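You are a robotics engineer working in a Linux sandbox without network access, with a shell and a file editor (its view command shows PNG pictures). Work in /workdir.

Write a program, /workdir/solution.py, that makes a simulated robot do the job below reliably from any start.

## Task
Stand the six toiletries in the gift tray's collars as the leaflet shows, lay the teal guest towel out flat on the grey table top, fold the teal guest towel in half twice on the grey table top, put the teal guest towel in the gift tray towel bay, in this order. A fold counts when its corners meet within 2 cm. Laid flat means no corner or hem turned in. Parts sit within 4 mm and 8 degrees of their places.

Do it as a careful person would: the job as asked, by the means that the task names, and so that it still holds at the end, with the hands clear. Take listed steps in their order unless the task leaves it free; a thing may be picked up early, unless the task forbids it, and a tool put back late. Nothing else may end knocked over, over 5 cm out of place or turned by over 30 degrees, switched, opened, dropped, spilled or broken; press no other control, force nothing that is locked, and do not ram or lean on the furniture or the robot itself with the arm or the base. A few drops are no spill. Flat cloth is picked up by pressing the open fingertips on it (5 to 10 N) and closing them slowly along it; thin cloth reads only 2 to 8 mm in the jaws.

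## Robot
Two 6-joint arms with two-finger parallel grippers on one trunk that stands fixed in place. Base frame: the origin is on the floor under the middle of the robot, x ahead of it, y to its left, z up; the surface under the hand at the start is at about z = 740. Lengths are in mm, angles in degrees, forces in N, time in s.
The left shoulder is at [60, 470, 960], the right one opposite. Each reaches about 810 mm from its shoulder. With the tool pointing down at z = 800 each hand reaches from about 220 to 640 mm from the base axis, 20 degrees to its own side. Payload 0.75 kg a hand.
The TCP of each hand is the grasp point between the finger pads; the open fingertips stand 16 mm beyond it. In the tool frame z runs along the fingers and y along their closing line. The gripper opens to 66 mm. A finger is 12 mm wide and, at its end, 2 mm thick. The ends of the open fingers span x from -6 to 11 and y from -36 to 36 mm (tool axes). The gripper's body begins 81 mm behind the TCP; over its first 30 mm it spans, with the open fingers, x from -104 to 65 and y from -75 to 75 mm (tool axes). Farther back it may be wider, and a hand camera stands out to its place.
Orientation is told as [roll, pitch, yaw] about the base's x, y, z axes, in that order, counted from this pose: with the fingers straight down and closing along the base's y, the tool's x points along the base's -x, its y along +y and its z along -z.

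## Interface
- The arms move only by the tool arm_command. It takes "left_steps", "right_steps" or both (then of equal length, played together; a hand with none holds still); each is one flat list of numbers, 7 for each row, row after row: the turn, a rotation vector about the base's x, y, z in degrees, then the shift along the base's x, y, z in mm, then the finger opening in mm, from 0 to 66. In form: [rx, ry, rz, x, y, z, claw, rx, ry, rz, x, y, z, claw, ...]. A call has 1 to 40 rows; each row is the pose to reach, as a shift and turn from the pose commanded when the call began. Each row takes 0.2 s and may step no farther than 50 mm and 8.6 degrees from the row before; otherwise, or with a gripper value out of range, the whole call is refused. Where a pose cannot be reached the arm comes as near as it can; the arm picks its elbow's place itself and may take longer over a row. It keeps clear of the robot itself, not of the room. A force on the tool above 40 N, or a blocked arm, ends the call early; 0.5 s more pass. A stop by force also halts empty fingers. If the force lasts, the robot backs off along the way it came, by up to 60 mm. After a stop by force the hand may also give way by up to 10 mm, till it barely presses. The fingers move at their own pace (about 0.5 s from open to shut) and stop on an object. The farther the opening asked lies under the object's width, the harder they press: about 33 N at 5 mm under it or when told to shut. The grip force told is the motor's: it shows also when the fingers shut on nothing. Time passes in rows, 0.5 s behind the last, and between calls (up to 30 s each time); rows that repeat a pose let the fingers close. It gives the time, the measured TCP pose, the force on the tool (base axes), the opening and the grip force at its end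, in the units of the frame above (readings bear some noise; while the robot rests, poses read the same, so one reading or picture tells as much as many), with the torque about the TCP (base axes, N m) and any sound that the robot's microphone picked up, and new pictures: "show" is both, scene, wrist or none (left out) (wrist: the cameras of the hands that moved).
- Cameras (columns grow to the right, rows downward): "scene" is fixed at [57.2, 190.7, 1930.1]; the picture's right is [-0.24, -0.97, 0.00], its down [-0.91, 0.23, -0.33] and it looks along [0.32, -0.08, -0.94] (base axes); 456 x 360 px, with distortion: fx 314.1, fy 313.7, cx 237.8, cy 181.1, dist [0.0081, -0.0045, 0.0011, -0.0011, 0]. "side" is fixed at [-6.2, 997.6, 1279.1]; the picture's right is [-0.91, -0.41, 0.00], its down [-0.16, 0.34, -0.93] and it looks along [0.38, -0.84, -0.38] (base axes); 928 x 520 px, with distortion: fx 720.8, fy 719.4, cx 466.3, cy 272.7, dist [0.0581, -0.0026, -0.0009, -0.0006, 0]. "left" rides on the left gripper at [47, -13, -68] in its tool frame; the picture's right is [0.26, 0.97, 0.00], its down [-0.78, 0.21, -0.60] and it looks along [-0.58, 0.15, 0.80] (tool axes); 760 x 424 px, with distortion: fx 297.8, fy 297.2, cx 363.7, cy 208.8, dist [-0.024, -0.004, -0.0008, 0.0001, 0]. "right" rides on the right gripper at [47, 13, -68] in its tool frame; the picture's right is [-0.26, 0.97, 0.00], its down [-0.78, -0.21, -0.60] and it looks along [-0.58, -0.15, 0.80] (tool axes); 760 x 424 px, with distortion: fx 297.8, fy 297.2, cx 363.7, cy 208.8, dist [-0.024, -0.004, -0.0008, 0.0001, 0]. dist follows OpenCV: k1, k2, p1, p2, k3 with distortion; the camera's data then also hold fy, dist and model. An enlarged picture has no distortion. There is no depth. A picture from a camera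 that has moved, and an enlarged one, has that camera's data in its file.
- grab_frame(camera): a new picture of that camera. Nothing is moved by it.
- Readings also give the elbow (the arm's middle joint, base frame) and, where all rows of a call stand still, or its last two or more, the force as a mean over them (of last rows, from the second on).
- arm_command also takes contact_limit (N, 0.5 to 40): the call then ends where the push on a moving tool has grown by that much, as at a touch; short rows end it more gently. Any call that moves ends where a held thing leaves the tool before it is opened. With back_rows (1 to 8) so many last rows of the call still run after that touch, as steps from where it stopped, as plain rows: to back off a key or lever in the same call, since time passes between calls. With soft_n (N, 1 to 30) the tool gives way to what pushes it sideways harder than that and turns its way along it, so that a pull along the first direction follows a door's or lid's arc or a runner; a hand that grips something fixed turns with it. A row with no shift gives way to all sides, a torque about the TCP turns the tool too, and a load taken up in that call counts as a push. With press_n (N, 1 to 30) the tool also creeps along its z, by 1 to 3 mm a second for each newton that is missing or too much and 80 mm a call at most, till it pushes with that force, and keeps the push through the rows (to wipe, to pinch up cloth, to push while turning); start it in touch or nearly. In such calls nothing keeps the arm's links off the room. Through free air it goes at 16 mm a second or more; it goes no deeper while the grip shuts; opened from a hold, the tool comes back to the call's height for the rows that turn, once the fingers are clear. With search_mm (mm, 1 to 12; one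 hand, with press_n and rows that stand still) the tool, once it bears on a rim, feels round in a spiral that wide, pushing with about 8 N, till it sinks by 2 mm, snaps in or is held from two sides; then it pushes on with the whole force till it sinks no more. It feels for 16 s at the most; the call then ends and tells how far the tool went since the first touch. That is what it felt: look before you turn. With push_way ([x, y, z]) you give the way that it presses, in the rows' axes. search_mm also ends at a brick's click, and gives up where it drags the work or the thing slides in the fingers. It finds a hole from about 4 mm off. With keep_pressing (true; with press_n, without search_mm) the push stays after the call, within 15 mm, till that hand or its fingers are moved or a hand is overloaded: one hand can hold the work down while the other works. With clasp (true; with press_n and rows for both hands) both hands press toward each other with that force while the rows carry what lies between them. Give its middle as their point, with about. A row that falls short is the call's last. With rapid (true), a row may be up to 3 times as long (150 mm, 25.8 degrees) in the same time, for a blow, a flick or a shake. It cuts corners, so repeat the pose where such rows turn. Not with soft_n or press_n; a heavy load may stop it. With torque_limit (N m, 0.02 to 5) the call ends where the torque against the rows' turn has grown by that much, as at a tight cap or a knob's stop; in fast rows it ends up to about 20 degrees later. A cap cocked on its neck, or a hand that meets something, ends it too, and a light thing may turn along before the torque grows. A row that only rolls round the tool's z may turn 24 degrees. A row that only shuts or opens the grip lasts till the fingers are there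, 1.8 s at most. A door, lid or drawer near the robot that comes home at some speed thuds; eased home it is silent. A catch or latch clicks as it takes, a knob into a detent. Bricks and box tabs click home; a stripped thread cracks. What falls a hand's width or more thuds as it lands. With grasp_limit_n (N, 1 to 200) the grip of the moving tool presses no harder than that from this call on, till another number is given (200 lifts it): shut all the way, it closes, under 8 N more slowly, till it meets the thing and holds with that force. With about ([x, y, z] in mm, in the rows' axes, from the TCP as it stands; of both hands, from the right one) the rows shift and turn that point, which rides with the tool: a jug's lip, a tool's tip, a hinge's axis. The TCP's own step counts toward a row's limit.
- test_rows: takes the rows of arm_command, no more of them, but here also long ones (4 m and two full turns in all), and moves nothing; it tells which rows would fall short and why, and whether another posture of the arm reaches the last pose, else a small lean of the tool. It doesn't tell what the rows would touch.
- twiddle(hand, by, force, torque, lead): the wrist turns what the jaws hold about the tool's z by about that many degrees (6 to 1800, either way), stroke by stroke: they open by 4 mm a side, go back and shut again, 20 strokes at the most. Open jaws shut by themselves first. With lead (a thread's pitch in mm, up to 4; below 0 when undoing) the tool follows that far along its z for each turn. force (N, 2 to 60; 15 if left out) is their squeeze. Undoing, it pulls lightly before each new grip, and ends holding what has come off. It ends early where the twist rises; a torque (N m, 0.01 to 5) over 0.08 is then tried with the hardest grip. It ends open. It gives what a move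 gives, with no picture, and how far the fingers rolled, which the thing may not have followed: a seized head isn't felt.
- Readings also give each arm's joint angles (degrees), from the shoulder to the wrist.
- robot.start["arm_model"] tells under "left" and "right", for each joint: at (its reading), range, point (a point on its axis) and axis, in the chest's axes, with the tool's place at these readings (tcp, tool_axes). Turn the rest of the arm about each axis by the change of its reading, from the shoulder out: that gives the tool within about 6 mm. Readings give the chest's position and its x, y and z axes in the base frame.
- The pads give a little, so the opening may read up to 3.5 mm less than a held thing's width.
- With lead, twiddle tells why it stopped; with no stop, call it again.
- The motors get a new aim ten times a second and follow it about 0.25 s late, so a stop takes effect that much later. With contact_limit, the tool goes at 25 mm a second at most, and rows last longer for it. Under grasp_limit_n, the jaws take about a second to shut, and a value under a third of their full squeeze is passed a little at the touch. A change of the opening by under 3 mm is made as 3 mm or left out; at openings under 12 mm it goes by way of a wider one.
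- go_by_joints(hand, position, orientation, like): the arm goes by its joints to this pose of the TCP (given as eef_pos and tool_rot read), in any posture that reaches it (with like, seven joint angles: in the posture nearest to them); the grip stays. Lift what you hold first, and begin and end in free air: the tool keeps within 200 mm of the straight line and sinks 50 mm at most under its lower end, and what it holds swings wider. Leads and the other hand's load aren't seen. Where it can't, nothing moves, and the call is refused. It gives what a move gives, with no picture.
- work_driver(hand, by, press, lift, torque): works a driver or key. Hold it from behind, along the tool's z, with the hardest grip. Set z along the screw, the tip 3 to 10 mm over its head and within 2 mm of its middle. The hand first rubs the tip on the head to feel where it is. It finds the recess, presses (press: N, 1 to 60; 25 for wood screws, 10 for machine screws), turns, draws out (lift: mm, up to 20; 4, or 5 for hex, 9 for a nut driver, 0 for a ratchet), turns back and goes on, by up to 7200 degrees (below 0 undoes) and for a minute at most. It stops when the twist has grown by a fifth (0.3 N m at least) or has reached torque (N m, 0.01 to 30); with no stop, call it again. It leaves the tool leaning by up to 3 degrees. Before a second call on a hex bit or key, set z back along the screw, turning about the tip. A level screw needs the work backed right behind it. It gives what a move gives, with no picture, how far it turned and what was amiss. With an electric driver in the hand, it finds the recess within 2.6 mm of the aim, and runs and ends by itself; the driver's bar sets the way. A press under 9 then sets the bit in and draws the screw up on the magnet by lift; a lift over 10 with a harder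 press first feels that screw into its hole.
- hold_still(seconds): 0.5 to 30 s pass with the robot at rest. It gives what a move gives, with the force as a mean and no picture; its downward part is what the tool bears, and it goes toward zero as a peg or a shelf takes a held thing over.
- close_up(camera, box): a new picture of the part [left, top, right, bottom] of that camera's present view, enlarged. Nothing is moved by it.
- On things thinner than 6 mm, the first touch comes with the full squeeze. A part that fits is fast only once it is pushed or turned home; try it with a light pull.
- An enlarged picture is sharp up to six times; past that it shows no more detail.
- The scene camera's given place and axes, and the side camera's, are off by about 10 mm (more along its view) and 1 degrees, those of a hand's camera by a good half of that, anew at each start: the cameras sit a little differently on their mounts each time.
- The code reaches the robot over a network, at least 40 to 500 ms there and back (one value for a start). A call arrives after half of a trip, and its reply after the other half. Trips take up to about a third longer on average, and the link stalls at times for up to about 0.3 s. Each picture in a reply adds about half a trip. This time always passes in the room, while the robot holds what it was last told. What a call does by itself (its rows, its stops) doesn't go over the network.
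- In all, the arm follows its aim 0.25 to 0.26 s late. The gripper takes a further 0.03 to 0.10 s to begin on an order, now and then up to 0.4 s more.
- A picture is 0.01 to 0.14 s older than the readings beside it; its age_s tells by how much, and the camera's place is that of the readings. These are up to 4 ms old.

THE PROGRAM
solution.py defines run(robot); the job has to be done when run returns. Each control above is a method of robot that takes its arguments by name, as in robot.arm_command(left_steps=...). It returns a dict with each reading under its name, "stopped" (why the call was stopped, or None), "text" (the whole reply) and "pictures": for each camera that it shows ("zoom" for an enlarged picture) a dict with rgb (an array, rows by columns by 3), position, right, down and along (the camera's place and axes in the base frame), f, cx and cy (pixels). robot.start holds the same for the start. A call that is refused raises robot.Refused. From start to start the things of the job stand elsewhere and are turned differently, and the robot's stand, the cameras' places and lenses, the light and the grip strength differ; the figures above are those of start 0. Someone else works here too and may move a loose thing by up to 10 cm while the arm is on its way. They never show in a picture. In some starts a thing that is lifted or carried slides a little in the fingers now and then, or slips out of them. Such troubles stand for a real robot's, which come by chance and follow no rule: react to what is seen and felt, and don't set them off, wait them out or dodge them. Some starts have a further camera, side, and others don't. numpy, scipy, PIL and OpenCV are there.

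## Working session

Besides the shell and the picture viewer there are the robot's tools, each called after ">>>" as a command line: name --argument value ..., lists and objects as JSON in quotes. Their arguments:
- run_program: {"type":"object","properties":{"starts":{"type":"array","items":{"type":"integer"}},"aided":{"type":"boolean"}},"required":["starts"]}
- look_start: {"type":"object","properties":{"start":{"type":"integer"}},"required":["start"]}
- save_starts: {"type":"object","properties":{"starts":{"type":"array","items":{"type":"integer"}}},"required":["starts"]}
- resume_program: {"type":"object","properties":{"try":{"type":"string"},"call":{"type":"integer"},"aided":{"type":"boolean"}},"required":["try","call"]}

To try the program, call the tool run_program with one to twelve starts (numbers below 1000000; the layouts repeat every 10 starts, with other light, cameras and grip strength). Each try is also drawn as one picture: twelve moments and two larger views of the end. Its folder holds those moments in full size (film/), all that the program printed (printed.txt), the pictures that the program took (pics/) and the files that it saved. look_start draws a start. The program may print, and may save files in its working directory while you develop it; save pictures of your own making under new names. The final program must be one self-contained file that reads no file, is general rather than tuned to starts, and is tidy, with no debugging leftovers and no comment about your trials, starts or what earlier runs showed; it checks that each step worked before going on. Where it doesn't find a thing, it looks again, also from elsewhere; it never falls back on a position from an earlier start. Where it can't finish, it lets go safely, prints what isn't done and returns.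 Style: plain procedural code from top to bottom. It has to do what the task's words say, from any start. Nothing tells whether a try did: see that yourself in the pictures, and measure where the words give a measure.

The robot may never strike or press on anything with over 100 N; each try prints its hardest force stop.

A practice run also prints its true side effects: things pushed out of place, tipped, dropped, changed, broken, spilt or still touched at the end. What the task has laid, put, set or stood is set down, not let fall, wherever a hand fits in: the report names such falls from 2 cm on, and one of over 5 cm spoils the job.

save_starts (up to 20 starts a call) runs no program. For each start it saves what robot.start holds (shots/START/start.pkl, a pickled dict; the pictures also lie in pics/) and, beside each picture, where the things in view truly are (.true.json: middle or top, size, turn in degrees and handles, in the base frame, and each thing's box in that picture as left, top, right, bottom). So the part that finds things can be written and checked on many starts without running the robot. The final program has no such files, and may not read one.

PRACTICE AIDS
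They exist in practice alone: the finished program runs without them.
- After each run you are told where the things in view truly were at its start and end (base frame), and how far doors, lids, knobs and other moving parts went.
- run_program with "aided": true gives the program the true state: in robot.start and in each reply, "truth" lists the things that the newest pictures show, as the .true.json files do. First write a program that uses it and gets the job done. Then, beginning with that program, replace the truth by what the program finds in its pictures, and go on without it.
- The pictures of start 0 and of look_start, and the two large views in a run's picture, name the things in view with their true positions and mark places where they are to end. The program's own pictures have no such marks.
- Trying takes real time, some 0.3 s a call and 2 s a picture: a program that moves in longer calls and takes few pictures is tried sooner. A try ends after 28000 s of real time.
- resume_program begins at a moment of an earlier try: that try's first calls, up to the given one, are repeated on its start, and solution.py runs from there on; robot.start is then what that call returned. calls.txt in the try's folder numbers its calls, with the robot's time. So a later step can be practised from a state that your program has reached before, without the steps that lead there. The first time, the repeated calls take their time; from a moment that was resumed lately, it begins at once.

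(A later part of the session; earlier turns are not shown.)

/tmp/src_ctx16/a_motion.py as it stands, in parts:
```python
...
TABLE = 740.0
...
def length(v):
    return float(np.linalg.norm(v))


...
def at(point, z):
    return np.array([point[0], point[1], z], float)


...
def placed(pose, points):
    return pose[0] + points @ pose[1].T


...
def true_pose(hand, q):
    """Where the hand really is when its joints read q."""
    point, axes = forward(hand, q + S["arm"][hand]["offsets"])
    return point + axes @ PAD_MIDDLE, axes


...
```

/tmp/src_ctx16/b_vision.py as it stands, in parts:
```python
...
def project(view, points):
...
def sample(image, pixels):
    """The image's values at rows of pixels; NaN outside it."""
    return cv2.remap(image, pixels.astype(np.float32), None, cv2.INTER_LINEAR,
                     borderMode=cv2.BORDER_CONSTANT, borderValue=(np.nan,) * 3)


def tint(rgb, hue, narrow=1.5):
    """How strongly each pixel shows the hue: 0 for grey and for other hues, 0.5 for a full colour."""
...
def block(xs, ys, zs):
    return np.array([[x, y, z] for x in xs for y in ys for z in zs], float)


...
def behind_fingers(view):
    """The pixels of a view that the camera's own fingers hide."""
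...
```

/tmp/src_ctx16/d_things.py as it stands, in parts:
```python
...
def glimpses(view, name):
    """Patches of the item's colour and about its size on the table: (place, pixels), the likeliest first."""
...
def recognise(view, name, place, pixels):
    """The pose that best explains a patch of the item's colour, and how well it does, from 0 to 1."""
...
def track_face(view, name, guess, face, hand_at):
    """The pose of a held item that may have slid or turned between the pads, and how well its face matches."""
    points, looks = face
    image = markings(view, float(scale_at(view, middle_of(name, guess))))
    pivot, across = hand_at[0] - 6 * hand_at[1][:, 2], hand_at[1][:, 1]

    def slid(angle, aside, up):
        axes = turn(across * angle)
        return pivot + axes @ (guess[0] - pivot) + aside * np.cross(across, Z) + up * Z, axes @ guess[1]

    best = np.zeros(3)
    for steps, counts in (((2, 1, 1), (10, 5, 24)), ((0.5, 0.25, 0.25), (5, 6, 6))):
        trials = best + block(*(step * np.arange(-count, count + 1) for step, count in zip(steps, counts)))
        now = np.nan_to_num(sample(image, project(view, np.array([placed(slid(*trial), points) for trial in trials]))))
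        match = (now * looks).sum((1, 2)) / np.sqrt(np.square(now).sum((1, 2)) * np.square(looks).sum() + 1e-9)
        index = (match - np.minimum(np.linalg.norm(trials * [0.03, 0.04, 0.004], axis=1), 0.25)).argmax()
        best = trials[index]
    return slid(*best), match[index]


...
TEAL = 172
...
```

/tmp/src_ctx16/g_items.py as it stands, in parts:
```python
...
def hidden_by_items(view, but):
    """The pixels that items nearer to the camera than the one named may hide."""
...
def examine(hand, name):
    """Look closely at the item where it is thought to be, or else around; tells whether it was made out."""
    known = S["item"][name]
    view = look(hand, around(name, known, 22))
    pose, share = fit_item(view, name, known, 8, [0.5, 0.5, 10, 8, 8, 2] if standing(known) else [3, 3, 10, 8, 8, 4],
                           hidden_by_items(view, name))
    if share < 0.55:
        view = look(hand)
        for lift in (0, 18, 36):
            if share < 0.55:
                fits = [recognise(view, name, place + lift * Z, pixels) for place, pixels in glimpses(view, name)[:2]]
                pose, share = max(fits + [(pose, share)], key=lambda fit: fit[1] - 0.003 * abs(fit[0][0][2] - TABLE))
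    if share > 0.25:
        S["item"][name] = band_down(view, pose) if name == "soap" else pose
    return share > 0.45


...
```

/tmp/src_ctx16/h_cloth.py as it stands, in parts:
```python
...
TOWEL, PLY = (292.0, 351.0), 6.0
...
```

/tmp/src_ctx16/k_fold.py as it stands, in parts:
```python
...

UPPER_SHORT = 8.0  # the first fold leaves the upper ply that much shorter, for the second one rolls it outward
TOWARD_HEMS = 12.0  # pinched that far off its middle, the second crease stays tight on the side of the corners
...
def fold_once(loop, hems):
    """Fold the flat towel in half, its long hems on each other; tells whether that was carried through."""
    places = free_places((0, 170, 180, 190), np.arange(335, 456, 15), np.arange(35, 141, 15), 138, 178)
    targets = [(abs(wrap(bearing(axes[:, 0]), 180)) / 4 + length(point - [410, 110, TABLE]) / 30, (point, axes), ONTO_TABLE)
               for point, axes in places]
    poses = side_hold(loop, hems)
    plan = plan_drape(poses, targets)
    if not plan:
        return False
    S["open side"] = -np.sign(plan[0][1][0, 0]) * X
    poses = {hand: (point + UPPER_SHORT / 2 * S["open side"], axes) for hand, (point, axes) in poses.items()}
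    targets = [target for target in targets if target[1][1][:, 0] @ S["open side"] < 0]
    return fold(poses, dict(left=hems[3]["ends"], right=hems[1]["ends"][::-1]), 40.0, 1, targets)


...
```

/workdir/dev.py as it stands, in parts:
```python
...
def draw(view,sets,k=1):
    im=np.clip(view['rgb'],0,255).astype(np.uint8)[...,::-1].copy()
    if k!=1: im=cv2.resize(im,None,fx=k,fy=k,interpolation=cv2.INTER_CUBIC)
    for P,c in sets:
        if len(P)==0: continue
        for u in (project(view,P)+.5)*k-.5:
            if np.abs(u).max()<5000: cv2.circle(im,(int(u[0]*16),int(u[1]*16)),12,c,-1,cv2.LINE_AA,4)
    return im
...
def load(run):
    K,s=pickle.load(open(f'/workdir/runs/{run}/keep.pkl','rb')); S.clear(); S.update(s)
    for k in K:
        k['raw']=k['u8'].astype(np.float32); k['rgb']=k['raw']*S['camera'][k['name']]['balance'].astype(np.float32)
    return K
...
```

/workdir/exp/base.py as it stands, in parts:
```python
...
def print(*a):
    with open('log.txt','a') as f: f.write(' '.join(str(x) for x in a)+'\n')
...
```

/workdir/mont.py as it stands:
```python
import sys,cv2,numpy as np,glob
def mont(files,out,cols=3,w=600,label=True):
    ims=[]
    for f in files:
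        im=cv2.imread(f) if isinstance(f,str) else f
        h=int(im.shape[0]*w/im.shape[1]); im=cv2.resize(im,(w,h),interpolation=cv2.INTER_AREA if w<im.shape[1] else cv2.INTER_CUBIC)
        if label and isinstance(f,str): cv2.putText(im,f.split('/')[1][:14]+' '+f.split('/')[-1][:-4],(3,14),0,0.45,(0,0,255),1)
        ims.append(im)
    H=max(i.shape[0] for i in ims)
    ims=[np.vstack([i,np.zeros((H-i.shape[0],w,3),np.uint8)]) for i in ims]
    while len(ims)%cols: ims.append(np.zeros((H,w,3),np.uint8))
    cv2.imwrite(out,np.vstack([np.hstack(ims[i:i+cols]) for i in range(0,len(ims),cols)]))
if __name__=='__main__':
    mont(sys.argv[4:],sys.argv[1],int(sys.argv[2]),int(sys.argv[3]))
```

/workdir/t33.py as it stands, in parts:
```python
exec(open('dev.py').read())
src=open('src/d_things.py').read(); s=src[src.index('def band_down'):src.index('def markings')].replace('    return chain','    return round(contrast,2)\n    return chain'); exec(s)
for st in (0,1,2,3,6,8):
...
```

```bash
cd /workdir && cat t55.py; cat exp/u1.py; cat res.sh; cat kv.py; cat chk.py
```

```text
exec(open('t52.py').read().split("if __name__")[0])
log=print; note=lambda *a:0
def rect(c,a,b):
    m=np.zeros((400,700),bool); m[int((c[0]-a/2-80)/2):int((c[0]+a/2-80)/2),int((c[1]-b/2+700)/2):int((c[1]+b/2+700)/2)]=True; return outline_of(m,MAP_LOW,2.0)
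def fold(poses,ends,gape,plies,targets):
    t=time.time(); plan=plan_drape(poses,targets)
    print('   ',len(targets),plan and (plan[0][0][:2],round(bearing(plan[0][1][:,0])),[[round(np.degrees(np.arcsin(abs(q[1][2,1])))) for q in p[5:]] for p in plan[1].values()]),[(round(bearing(-p[1][:,0])),round(np.degrees(np.arccos(-p[1][2,2])))) for p in poses.values()],round(time.time()-t,1)); S['f']=plan and plan[0]; return S['f']
park=lambda h:0
other_hand=lambda h: np.empty((0,3))
def edges():
    S['near edge']=max(S['tray'][0][0]-185,203); S['left edge']=S['tray'][0][1]+1007
if __name__=='__main__':
  for l in range(10):
    layout(l); edges(); choose_place(); y,near=S['place']; print(l,y,near,S['tray'][0]); t=time.time()
    loop=rect((near+146,y),292,351); f=fold_once(loop,oblong(loop))
    if not f: continue
    loop=rect(placed(f,-65*X),146,351); t=time.time(); fold_again(loop); f=S['f']; print('   t',round(time.time()-t,1))
    if not f: continue
    pts=obstacles(heap=False)
    for c,p in scoops(dict(point=f[0]-10*Y,inward=Y)):
        P=bay_path(p,-90); print('    scoop',round(c),round(bearing(-p[1][:,0])),round(np.degrees(np.arcsin(p[1][2,0]))),round(np.degrees(np.arcsin(p[1][2,1]))),[round(min(g(q) for q in P[1:])) for g in (lambda q:slack('right',q),lambda q:trunk_gap('right',q),lambda q:clearance(q,hand_boxes(None,12),pts))],read_joints('right',P[0]).round(),read_joints('right',P[-1]).round())
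def asym(tag):
    C=tc()[S['order']][S['ABCD']]; p=hand_pose('left')[0]; d=np.abs(C[:,1]-p[1])
    log('ASYM',tag,'outer %.0f inner %.0f'%(d[0]-d[3],d[1]-d[2]),(C-at(p,TABLE)).round().astype(int).tolist(),p,opening('left'))
def both(tag):
    keep(tag,look('left'))
    p=hand_pose('left')[0]; side(tag+'s',((p[0]-90,p[0]+90),(p[1]-190,p[1]+190),(TABLE,p[2]+20)))
def run(robot):
    robot=Proxy(robot); resume(robot); spy_all(); PICS[0]=True
    S.update({'towel steps':2,'near edge':228.,'left edge':748.,'open side':X})
    try:
        views=[look(h) for h in HANDS]; loop=outline_of(towel_map(views,TABLE+PLY,2.0),MAP_LOW,2.0); KEEP.append({})
        lies_folded(loop,1)
        for trial,(gape,off) in enumerate([(60.,0),(60.,5),(46.,0)]):
            if trial: loop=survey_towel(2)[1]; lies_folded(loop,1)
            hems=oblong(loop)
            ends, sides = [midway(loop, hem) for hem in hems[1::2]], [midway(loop, hem) for hem in hems[::2]]
            along, middle = unit(ends[1]["point"] - ends[0]["point"]), (sides[0]["point"] + sides[1]["point"]) / 2
            middle += along * (((ends[0]["point"] + ends[1]["point"]) / 2 - middle) @ along + off) + 12*X
            park("right")
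            options = pinches("left", dict(point=middle, inward=np.cross(along, Z)), 0, ALONG)
            if not take_crease(dict(left=options[0][1]),dict(left=ends),gape,2): continue
            asym('closed'); both('closed'); p=hand_pose('left')
            go('left',raised(p,p[0][2]+30),pace=12); asym('30')
            go('left',raised(p,p[0][2]+55),pace=12); asym('55'); both('55')
            go('left',p,pace=12); asym('back'); both('back')
            press(dict(left=0*X),[0,*np.linspace(18,66,7)],10); S['arm']['left']['claw']=66.
            go('left',raised(p,p[0][2]+55),pace=12); asym('off'); both('off')
    except Exception: log(traceback.format_exc()); print('failed')
    log('END',robot.n); dump(); save_state('state.pkl')
#!/bin/bash
grep -E "${2:-RES|EDGES|FOLDED|BAY|CHECK.*False|pinch-mid|GATHER|plan|Error|short|Trace|END|stopped|LATE}" runs/$1/log.txt | sed 's/np.float[0-9]*//g; s/array//g' | cut -c1-${3:-220}
import sys,re,pickle,numpy as np,cv2
from mont import mont
ims=[]
for run in sys.argv[3].split(','):
    K,s=pickle.load(open(f'runs/{run}/keep.pkl','rb'))
    for k in K:
        if 'u8' in k and re.search(sys.argv[4],k['tag']):
            im=np.ascontiguousarray(k['u8'][...,::-1]); cv2.putText(im,f"{run[:3]} {k['tag']} {k['n']}",(5,28),0,.9,(0,255,255),2); ims.append(im)
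mont(ims[int(sys.argv[5]):int(sys.argv[6])] if len(sys.argv)>5 else ims,'v/a.png',int(sys.argv[1]),int(sys.argv[2])); print(len(ims))
import ast,glob,builtins,re,collections
src=''.join(open(f).read() for f in sorted(glob.glob('src/[a-z]_*.py'))); t=ast.parse(src)
top=[]
for n in t.body:
    if isinstance(n,(ast.FunctionDef,ast.ClassDef)): top.append(n.name)
    elif isinstance(n,ast.Assign): top+=[x.id for tt in n.targets for x in ast.walk(tt) if isinstance(x,ast.Name)]
    elif isinstance(n,(ast.Import,ast.ImportFrom)): top+=[a.asname or a.name for a in n.names]
print('dups',[k for k,v in collections.Counter(top).items() if v>1])
loads=collections.Counter(x.id for x in ast.walk(t) if isinstance(x,ast.Name) and isinstance(x.ctx,ast.Load))
print('unused',[k for k in top if not loads[k]])
for f in t.body:
    if isinstance(f,ast.FunctionDef):
        loc={x.id for x in ast.walk(f) if isinstance(x,ast.Name) and not isinstance(x.ctx,ast.Load)}|{x.arg for x in ast.walk(f) if isinstance(x,ast.arg)}|{x.name for x in ast.walk(f) if isinstance(x,(ast.FunctionDef,ast.ExceptHandler))}
        ld={x.id for x in ast.walk(f) if isinstance(x,ast.Name) and isinstance(x.ctx,ast.Load)}
        u=ld-loc-set(top)-set(dir(builtins))
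        if u: print('undefined',f.name,u)
        un=loc-ld-{'_',f.name}
        if un: print('unused local',f.name,un)
print('long',[i+1 for i,l in enumerate(src.splitlines()) if len(l)>135])
```

```bash
cd /workdir && cat > /tmp/ed1.py <<'E'
import re
def sub(f,a,b):
    s=open(f).read(); assert s.count(a)==1,(f,a,s.count(a)); open(f,'w').write(s.replace(a,b))
sub('src/d_things.py','''    best = np.zeros(3)
    for steps, counts in (((2, 1, 1), (10, 5, 24))''','''    def matches(trials):
        now = np.nan_to_num(sample(image, project(view, np.array([placed(slid(*trial), points) for trial in trials]))))
        return (now * looks).sum((1, 2)) / np.sqrt(np.square(now).sum((1, 2)) * np.square(looks).sum() + 1e-9)

    best = np.zeros(3)
    for steps, counts in (((2, 1, 1), (10, 5, 24))''')
sub('src/d_things.py','''        now = np.nan_to_num(sample(image, project(view, np.array([placed(slid(*trial), points) for trial in trials]))))
        match = (now * looks).sum((1, 2)) / np.sqrt(np.square(now).sum((1, 2)) * np.square(looks).sum() + 1e-9)
        index''','''        match = np.concatenate([matches(part) for part in np.array_split(trials, 30)])
        index''')
sub('src/g_items.py','''                           hidden_by_items(view, name))
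    if share < 0.55:''','''                           hidden_by_items(view, name))
    if name == "soap" and share < 0.9:  # its two narrow faces are much alike
        fits = [recognise(view, name, place, pixels) for place, pixels in glimpses(view, name)[:1]]
        pose, share = max([fit for fit in fits if fit[1] > share + 0.1] + [(pose, share)], key=lambda fit: fit[1])
    if share < 0.55:''')
sub('src/k_fold.py','''np.arange(335, 456, 15), np.arange(35, 141, 15), 138, 178)''','''np.arange(335, 456, 15), np.arange(35, 186, 15), 138, 178)''')
sub('src/k_fold.py','''length(point - [410, 110, TABLE]) / 30''','''length(point - FIRST_CREASE) / 30''')
sub('src/k_fold.py','''UPPER_SHORT = 8.0 ''','''FIRST_CREASE = np.array([395, 150, TABLE])  # there the left hand reaches the doubled towel well
UPPER_SHORT = 8.0 ''')
E
python3 /tmp/ed1.py && sed -i 's/loop=rect(placed(f,-65\*X),146,351)/loop=rect(placed(f,-68*X),146,351)/' t55.py && time python3 t55.py | cut -c1-200
```

```text
0 100.0 230.0 [ 354.19 -412.61  740.89]
    153 (array([395., 155.]), 180, [[68, 68, 68, 52, 44], [68, 68, 68, 60, 52]]) [(-90, 0), (90, 7)] 1.5
    28 (array([331.2,  70. ]), -90, [[0, 0, 22, 44, 60, 60, 52, 52, 52, 44, 28]]) [(0, 0)] 0.1
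   t 0.5
    scoop 1 0 0 40 [6, 104, 14] [ 57.  61. -23.  53.  24.  13.] [-30.  36.  31.  45.  52. -67.]
    scoop 1 6 8 40 [17, 112, 0] [ 54.  66. -32.  53.  39.  12.] [-27.  40.  23.  35.  59. -57.]
1 145.0 236.49301319905499 [ 409.49 -261.57  740.39]
    161 (array([410., 155.]), 180, [[68, 68, 68, 52, 44], [68, 68, 68, 60, 52]]) [(-90, 0), (90, 7)] 2.1
    35 (array([386.49,  50.  ]), -90, [[0, 0, 22, 44, 60, 60, 52, 52, 52, 36, 14]]) [(0, 0)] 0.1
   t 0.7
    scoop 0 0 0 40 [8, 149, 11] [ 51.  64. -29.  49.  31.  12.] [ -0.  38.  26.  63.  45. -55.]
    scoop 2 6 8 40 [14, 162, 0] [ 48.  70. -40.  49.  46.  13.] [  0.  42.  18.  50.  54. -44.]
2 100.0 230.0 [ 372.16 -409.37  739.59]
    297 (array([410., 155.]), 180, [[68, 68, 68, 52, 44], [68, 68, 68, 60, 52]]) [(-90, 0), (90, 7)] 3.5
    28 (array([349.16,  70.  ]), -90, [[0, 0, 22, 44, 60, 60, 52, 52, 52, 36, 28]]) [(0, 0)] 0.1
   t 0.5
    scoop 0 0 0 40 [8, 102, 13] [ 56.  63. -27.  48.  30.  17.] [-28.  38.  27.  41.  57. -62.]
    scoop 1 6 8 40 [16, 110, 0] [ 53.  67. -36.  48.  44.  16.] [-24.  42.  19.  32.  65. -53.]
    scoop 3 180 0 -40 [-10, 33, 16] [  56.   62.  -26.   48.   29. -163.] [-28.  38.  27.  41.  57. 117.]
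    scoop 4 -174 -8 -40 [-7, 63, 16] [  53.   67.  -35.   49.   44. -164.] [-25.  41.  20.  32.  64. 127.]
3 100.0 230.0 [ 362.77 -315.25  740.82]
    292 (array([395., 155.]), 180, [[68, 68, 68, 52, 44], [68, 68, 68, 60, 52]]) [(-90, 0), (90, 7)] 3.6
    28 (array([339.77,  70.  ]), -90, [[0, 0, 22, 44, 60, 60, 52, 52, 52, 44, 28]]) [(0, 0)] 0.1
   t 0.6
    scoop 0 0 0 40 [7, 110, 14] [ 57.  62. -25.  51.  26.  15.] [-11.  34.  36.  61.  46. -64.]
    scoop 1 6 8 40 [16, 117, 0] [ 54.  67. -34.  51.  40.  14.] [ -9.  38.  28.  48.  53. -52.]
4 100.0 215.0 [ 368.03 -413.8   741.51]
    77 (array([365.,  35.]), 0, [[68, 68, 68, 52, 44], [68, 68, 68, 60, 44]]) [(-90, 0), (90, 7)] 0.7
    21 (array([321.03,  70.  ]), -90, [[0, 0, 22, 44, 60, 60, 52, 52, 52, 44, 28]]) [(0, 0)] 0.0
   t 0.4
    scoop 0 0 0 40 [12, 84, 12] [ 60.  61. -22.  49.  26.  16.] [-27.  38.  27.  39.  57. -62.]
    scoop 1 6 8 40 [16, 90, 0] [ 57.  65. -30.  49.  41.  15.] [-24.  42.  20.  30.  64. -53.]
5 100.0 215.0 [ 362.77 -315.25  740.82]
    77 (array([365.,  65.]), 0, [[68, 68, 68, 44, 36], [68, 68, 68, 44, 36]]) [(-90, 0), (90, 7)] 0.9
    21 (array([315.77,  70.  ]), -90, [[0, 0, 22, 44, 60, 60, 52, 52, 52, 52, 28]]) [(0, 0)] 0.0
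   t 0.4
    scoop 1 0 0 40 [9, 101, 14] [ 59.  60. -21.  54.  23.  13.] [-11.  34.  36.  60.  46. -64.]
    scoop 1 6 8 40 [17, 105, 0] [ 56.  64. -29.  54.  37.  12.] [ -9.  38.  28.  48.  53. -52.]
6 115.0 295.37051314861355 [ 468.37 -312.98  741.31]
    288 (array([395., 155.]), 180, [[68, 68, 68, 52, 44], [68, 68, 68, 60, 52]]) [(-90, 0), (90, 7)] 3.4
    35 (array([415.37,  30.  ]), -90, [[0, 0, 22, 44, 60, 60, 52, 52, 52, 28, 0]]) [(0, 0)] 0.0
   t 0.5
    scoop 0 0 0 40 [14, 193, 14] [ 49.  65. -31.  47.  35.  11.] [ -6.  44.  13.  50.  54. -47.]
    scoop 2 -6 -8 40 [8, 175, 15] [ 52.  61. -22.  49.  20.  10.] [ -7.  41.  21.  64.  45. -60.]
    scoop 2 6 8 40 [8, 198, 0] [ 46.  71. -43.  46.  50.  13.] [ -5.  49.   3.  40.  64. -39.]
7 100.0 241.8907901724936 [ 414.89 -360.51  740.92]
    251 (array([395., 155.]), 180, [[68, 68, 68, 52, 44], [68, 68, 68, 60, 52]]) [(-90, 0), (90, 7)] 3.0
    35 (array([391.89,  50.  ]), -90, [[0, 0, 22, 44, 60, 60, 52, 52, 52, 28, 14]]) [(0, 0)] 0.1
   t 0.7
    scoop 0 0 0 40 [12, 151, 13] [ 52.  65. -30.  46.  32.  13.] [-16.  40.  23.  47.  53. -58.]
    scoop 2 6 8 40 [13, 159, 0] [ 49.  70. -41.  46.  48.  13.] [-14.  44.  14.  37.  62. -48.]
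8 100.0 230.0 [ 369.89 -464.39  741.12]
    191 (array([410., 155.]), 180, [[68, 68, 68, 52, 44], [68, 68, 68, 60, 52]]) [(-90, 0), (90, 7)] 2.1
    28 (array([346.9,  70. ]), -90, [[0, 0, 22, 44, 60, 60, 52, 52, 44, 36, 28]]) [(0, 0)] 0.1
   t 0.5
    scoop 0 0 0 40 [8, 103, 14] [ 56.  63. -27.  50.  30.  15.] [-36.  41.  20.  36.  62. -65.]
    scoop 1 6 8 40 [16, 110, 0] [ 53.  68. -36.  50.  44.  14.] [-32.  44.  13.  28.  70. -57.]
9 100.0 238.5764311822569 [ 411.58 -463.08  740.28]
    297 (array([395., 155.]), 180, [[68, 68, 68, 52, 44], [68, 68, 68, 60, 52]]) [(-90, 0), (90, 7)] 3.0
    35 (array([388.58,  50.  ]), -90, [[0, 0, 22, 44, 60, 60, 52, 52, 36, 28, 14]]) [(0, 0)] 0.1
   t 0.6
    scoop 0 0 0 40 [12, 149, 13] [ 51.  64. -30.  49.  33.  13.] [-32.  44.  13.  38.  64. -59.]
    scoop 2 6 8 40 [13, 158, 0] [ 48.  70. -41.  49.  48.  14.] [-29.  48.   5.  30.  72. -52.]
real	1m25.444s
user	1m23.234s
sys	0m0.178s
```

```bash
cd /workdir && cat > t66.py <<'E'
exec(open('dev.py').read())
K=load('074_start11')
def halves(view,point,along,plies):
    teal = tint(view["rgb"], TEAL, 2.0) + np.where(behind_fingers(view), np.nan, 0).astype(np.float32)
    ways, out = np.arange(50.0, 200), []
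    for aside in range(-50,61,10):
        r=[]
        for sign in (1,-1):
            row = sample(teal, project(view, at(point, TABLE + PLY*plies/2) + aside*np.cross(along,Z) + sign*ways[None,:,None]*along))[0]
            last = np.flatnonzero(row>0.035).max(initial=0)
            r.append(ways[last] if last and (row[last+1:last+6]<=0.035).all() else np.nan)
        out.append((aside,*r,r[0]-r[1]))
    return np.array(out).T
ims=[]
for k in K:
    if k.get('tag')=='55':
        p=true_pose('left',k['q']); print(p[0],np.array(k['truth']['teal guest towel']['own_corners']).round()-at(p[0],TABLE).round())
        print(halves(k,p[0],Y,2)); ims.append(draw(k,[(at(p[0],TABLE+6)+block(range(-50,61,10),range(-150,151,50),(0,)),(0,255,255))]))
mont(ims,'v/a.png',3,640)
E
python3 t66.py; grep "ASYM 55" runs/074_start11/log.txt
```

```text
ASYM 55 outer -3 inner 2 [[85, -125, 9], [86, -128, 3], [80, 126, 3], [80, 128, 9]] [477.4 135.  799.1] 8.2
ASYM 55 outer 25 inner 33 [[73, -130, 10], [75, -135, 3], [75, 101, 3], [76, 104, 9]] [501.9 139.6 796.1] 7.9
ASYM 55 outer -1 inner 14 [[60, -129, 10], [62, -139, 3], [68, 124, 3], [69, 129, 9]] [507.  136.5 798. ] 7.8Traceback (most recent call last):
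  File "/workdir/t66.py", line 2, in <module>
    K=load('074_start11')
  File "<string>", line 22, in load
KeyError: 'u8'
```

View /workdir/v/a.png

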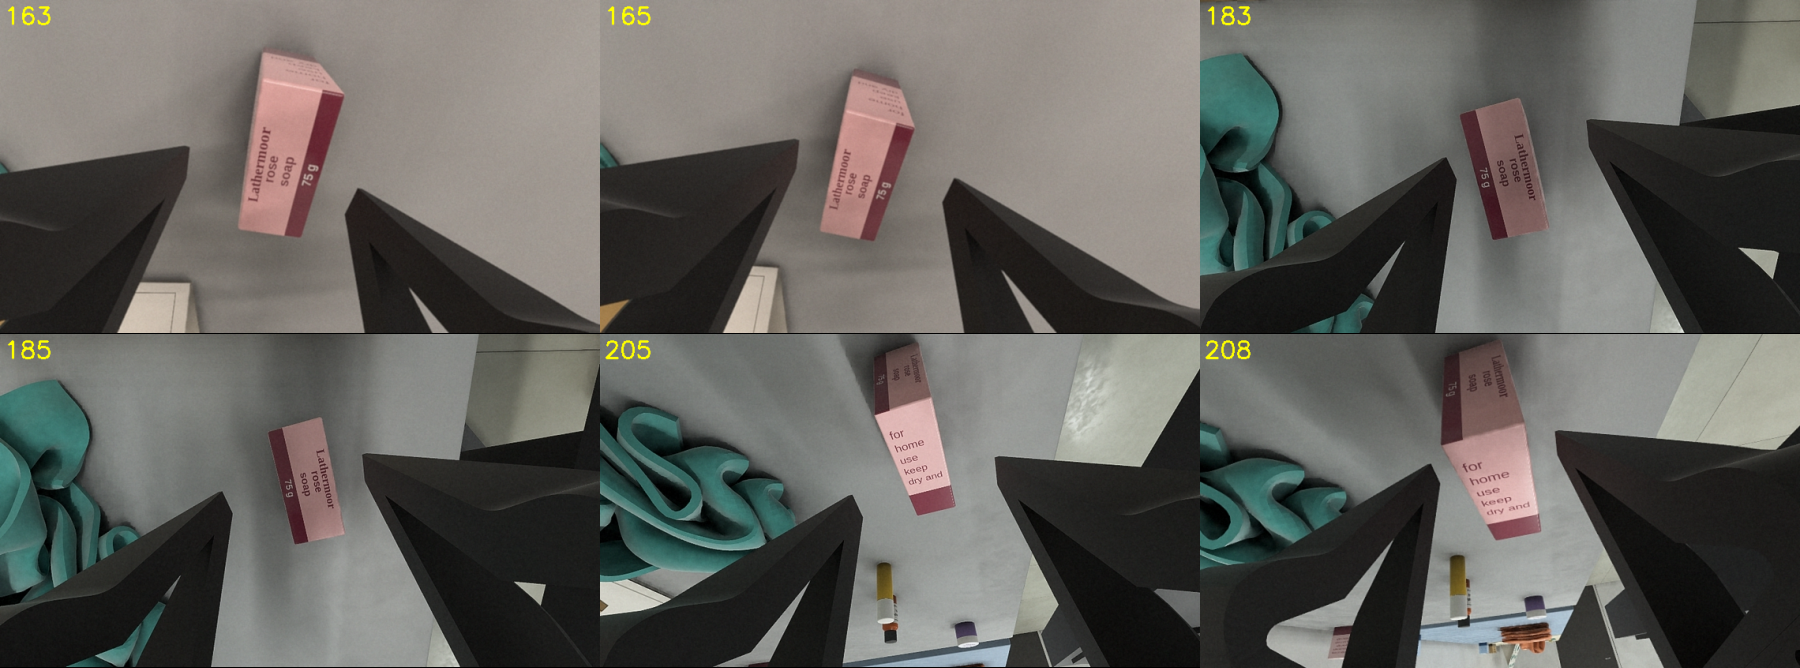

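```bash
cd /workdir && sed -i "s/^    for k in K:\$/    for k in [k for k in K if 'u8' in k]:/" dev.py && python3 t66.py
```

```text
[477.35 135.02 799.54] [[  80.  128.    9.]
 [  80.  126.    3.]
 [  86. -128.    3.]
 [  85. -125.    9.]]
[[-50. -40. -30. -20. -10.   0.  10.  20.  30.  40.  50.  60.]
 [148. 147. 140. 136. 136. 135. 134. 134. 134. 133. 133.  nan]
 [ nan  nan  nan  nan 136. 134. 133. 133. 132. 131. 131. 131.]
 [ nan  nan  nan  nan   0.   1.   1.   1.   2.   2.   2.  nan]]
[501.79 139.62 796.95] [[  76.  104.    9.]
 [  75.  100.    3.]
 [  75. -135.    3.]
 [  73. -130.   10.]]
[[-50. -40. -30. -20. -10.   0.  10.  20.  30.  40.  50.  60.]
 [153. 148. 139. 134. 131. 128. 125. 122. 119. 116.  nan  nan]
 [ nan  nan  nan  nan 144. 142. 141. 139. 138. 137. 137. 135.]
 [ nan  nan  nan  nan -13. -14. -16. -17. -19. -21.  nan  nan]]
[507.22 136.08 800.11] [[  69.  130.    9.]
 [  68.  125.    3.]
 [  62. -138.    3.]
 [  60. -128.   10.]]
[[-50. -40. -30. -20. -10.   0.  10.  20.  30.  40.  50.  60.]
 [159. 151. 147. 145. 144. 142. 141. 140. 138. 137. 137.  nan]
 [ nan  nan  nan  nan 132. 133. 133. 134. 134. 134. 134.  nan]
 [ nan  nan  nan  nan  12.   9.   8.   6.   4.   3.   3.  nan]]
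```

View /workdir/v/a.png

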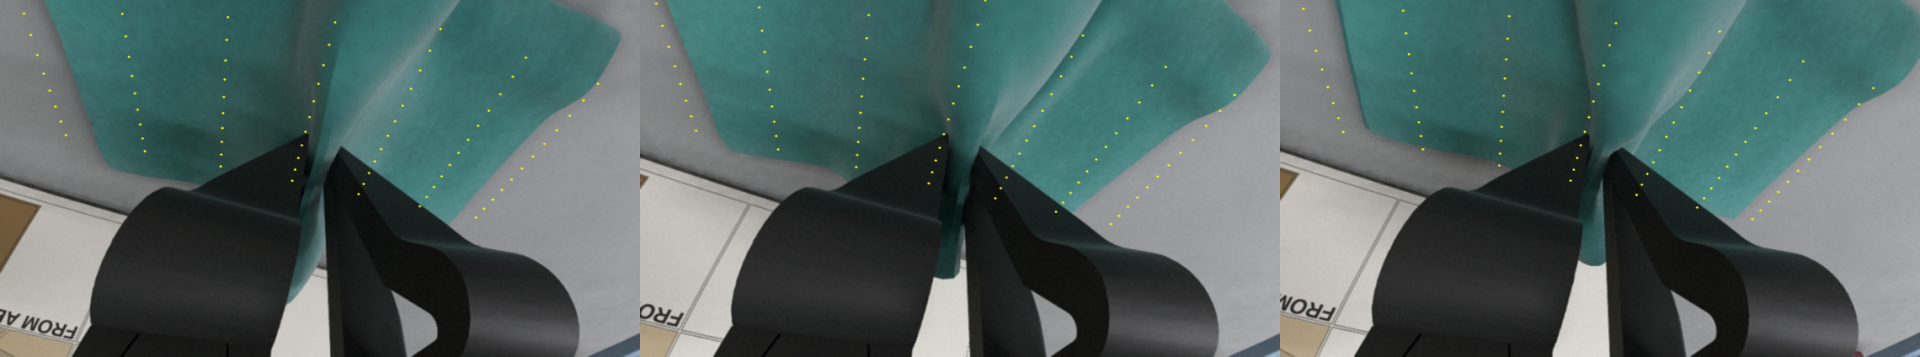

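```bash
cd /workdir && for r in runs/073_*; do echo $r $(grep VARIANT $r/log.txt | cut -c1-40); grep -E "RES1|RES2|RES3|FOLDED 2|REShang" $r/log.txt | sed 's/\[(.*//; s/np.float[0-9]*//g' | cut -c1-130 | tail -5; done
```

```text
runs/073_start14 VARIANT 10 10.0 10.0 [(150, 90), (20, 90
RES1 far-near [4. 4.] [-3.  1.] z [747. 749. 743. 743.]
REShang spread 26.7 ABCD [[-5, -16, 69], [1, -1, 60], [2, 7, 58], [1, 10, 69]] [235.0, 645.0] 
FOLDED 2 True [-0.9 11. ] 0.99 True
RES2 spread 11.4 ABCD [[-2, -6, 3], [1, 5, 9], [1, 5, 15], [-1, -3, 19]] [232.0, 249.0] []
RES3 spread 17.0 ABCD [[-3, -2, 9], [1, 5, 15], [2, 7, 22], [1, -10, 26]] [254.0, -334.0] []
runs/073_start15 VARIANT 1 20.0 0.0 [(0, 52), (-50, 36)]
runs/073_start30 VARIANT 0 10.0 0.0 [(0, 52), (-50, 36)]
runs/073_start31 VARIANT 11 20.0 10.0 [(150, 90), (20, 90
runs/073_start32 VARIANT 2 10.0 0.0 [(150, 90), (20, 90),
RES1 far-near [4. 1.] [5. 4.] z [743. 744. 756. 749.]
REShang spread 39.8 ABCD [[1, -18, 62], [-3, -4, 53], [-6, 2, 53], [9, 21, 63]] [412.0, 649.0] 
FOLDED 2 True [10.  14.2] 1.07 False
RES2 spread 19.2 ABCD [[4, -6, 3], [-4, 4, 9], [-7, 6, 16], [8, -6, 20]] [411.0, 238.0] []
RES3 spread 23.3 ABCD [[3, -4, 9], [-4, 6, 17], [-8, 8, 23], [8, -9, 25]] [397.0, -332.0] []
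runs/073_start33 VARIANT 6 10.0 20.0 [(150, 90), (20, 90)
RES1 far-near [-6.  8.] [ 7. 10.] z [743. 743. 748. 748.]
REShang spread 31.1 ABCD [[0, -16, 49], [-2, -4, 28], [0, 4, 59], [2, 15, 65]] [390.0, 747.0] 
FOLDED 2 True [ 9.8 22.9] 1.12 False
RES2 spread 40.2 ABCD [[1, 2, 4], [-6, 21, 4], [-1, -7, 16], [7, -17, 20]] [397.0, 243.0] []
RES3 spread 42.4 ABCD [[1, 4, 10], [-5, 22, 12], [-2, -6, 22], [6, -19, 25]] [403.0, -228.0] []
runs/073_start34 VARIANT 5 20.0 20.0 [(0, 52), (-50, 36)]
RES1 far-near [-5. -8.] [ 6. -7.] z [751. 748. 743. 743.]
REShang spread 43.3 ABCD [[5, -16, 61], [11, -15, 40], [-2, 11, 46], [-13, 21, 65]] [231.0, 645.0] 
FOLDED 2 True [ 7.2 19. ] 1.01 True
RES2 spread 38.4 ABCD [[6, -7, 3], [13, 12, 3], [-1, 8, 7], [-17, -12, 14]] [231.0, 259.0] []
RES3 spread 45.8 ABCD [[8, -2, 9], [11, 14, 13], [-2, 12, 17], [-16, -24, 34]] [245.0, -328.0] []
runs/073_start35 VARIANT 9 20.0 10.0 [(0, 52), (-50, 36)]
RES1 far-near [-3.  8.] [-12.   7.] z [749. 753. 743. 743.]
REShang spread 41.1 ABCD [[-7, -20, 66], [-1, -2, 54], [-3, 6, 56], [11, 16, 65]] [233.0, 742.0] 
FOLDED 2 True [ 9.4 19.4] 1.08 True
RES2 spread 16.2 ABCD [[-4, -6, 3], [-4, 4, 14], [2, 9, 16], [8, -6, 23]] [232.0, 241.0] []
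RES3 spread 18.1 ABCD [[-6, -1, 9], [-4, 4, 21], [4, 8, 23], [6, -10, 28]] [257.0, -230.0] []
runs/073_start36 VARIANT 4 10.0 20.0 [(0, 52), (-50, 36)]
RES1 far-near [6. 2.] [-13.   2.] z [744. 746. 755. 750.]
RES1 far-near [6. 2.] [-13.   2.] z [744. 746. 755. 750.]
RES1 far-near [ 1. -4.] [-18.  -2.] z [749. 744. 754. 754.]
RES1 far-near [ 1. -4.] [-18.  -2.] z [749. 744. 754. 754.]
RES1 far-near [ 1. -4.] [-18.  -2.] z [749. 744. 754. 754.]
runs/073_start37 VARIANT 3 20.0 0.0 [(150, 90), (20, 90),
RES1 far-near [0. 3.] [5. 3.] z [743. 744. 755. 749.]
RES1 far-near [0. 3.] [5. 3.] z [743. 744. 755. 749.]
RES1 far-near [-18.  -7.] [-12.  -3.] z [743. 743. 757. 757.]
RES1 far-near [-18.  -7.] [-12.  -3.] z [743. 743. 757. 757.]
RES1 far-near [-18.  -7.] [-12.  -3.] z [743. 743. 757. 757.]
runs/073_start38 VARIANT 7 20.0 20.0 [(150, 90), (20, 90)
RES1 far-near [-12.  10.] [ 3. 10.] z [743. 743. 749. 747.]
RES1 far-near [-4.  1.] [-17.   3.] z [744. 743. 766. 749.]
runs/073_start39 VARIANT 8 10.0 10.0 [(0, 52), (-50, 36)]
RES1 far-near [ 6. -1.] [8. 3.] z [743. 744. 750. 748.]
REShang spread 36.4 ABCD [[-9, -14, 45], [-4, -10, 27], [1, 8, 55], [13, 15, 67]] [442.0, 590.0] 
FOLDED 2 True [15.3 21.1] 1.11 False
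RES2 spread 39.4 ABCD [[-4, 4, 3], [-8, 18, 4], [2, -8, 15], [12, -16, 20]] [446.0, 236.0] []
RES3 spread 38.5 ABCD [[-2, 5, 9], [-8, 19, 11], [0, -8, 21], [8, -16, 26]] [442.0, -382.0] []
```

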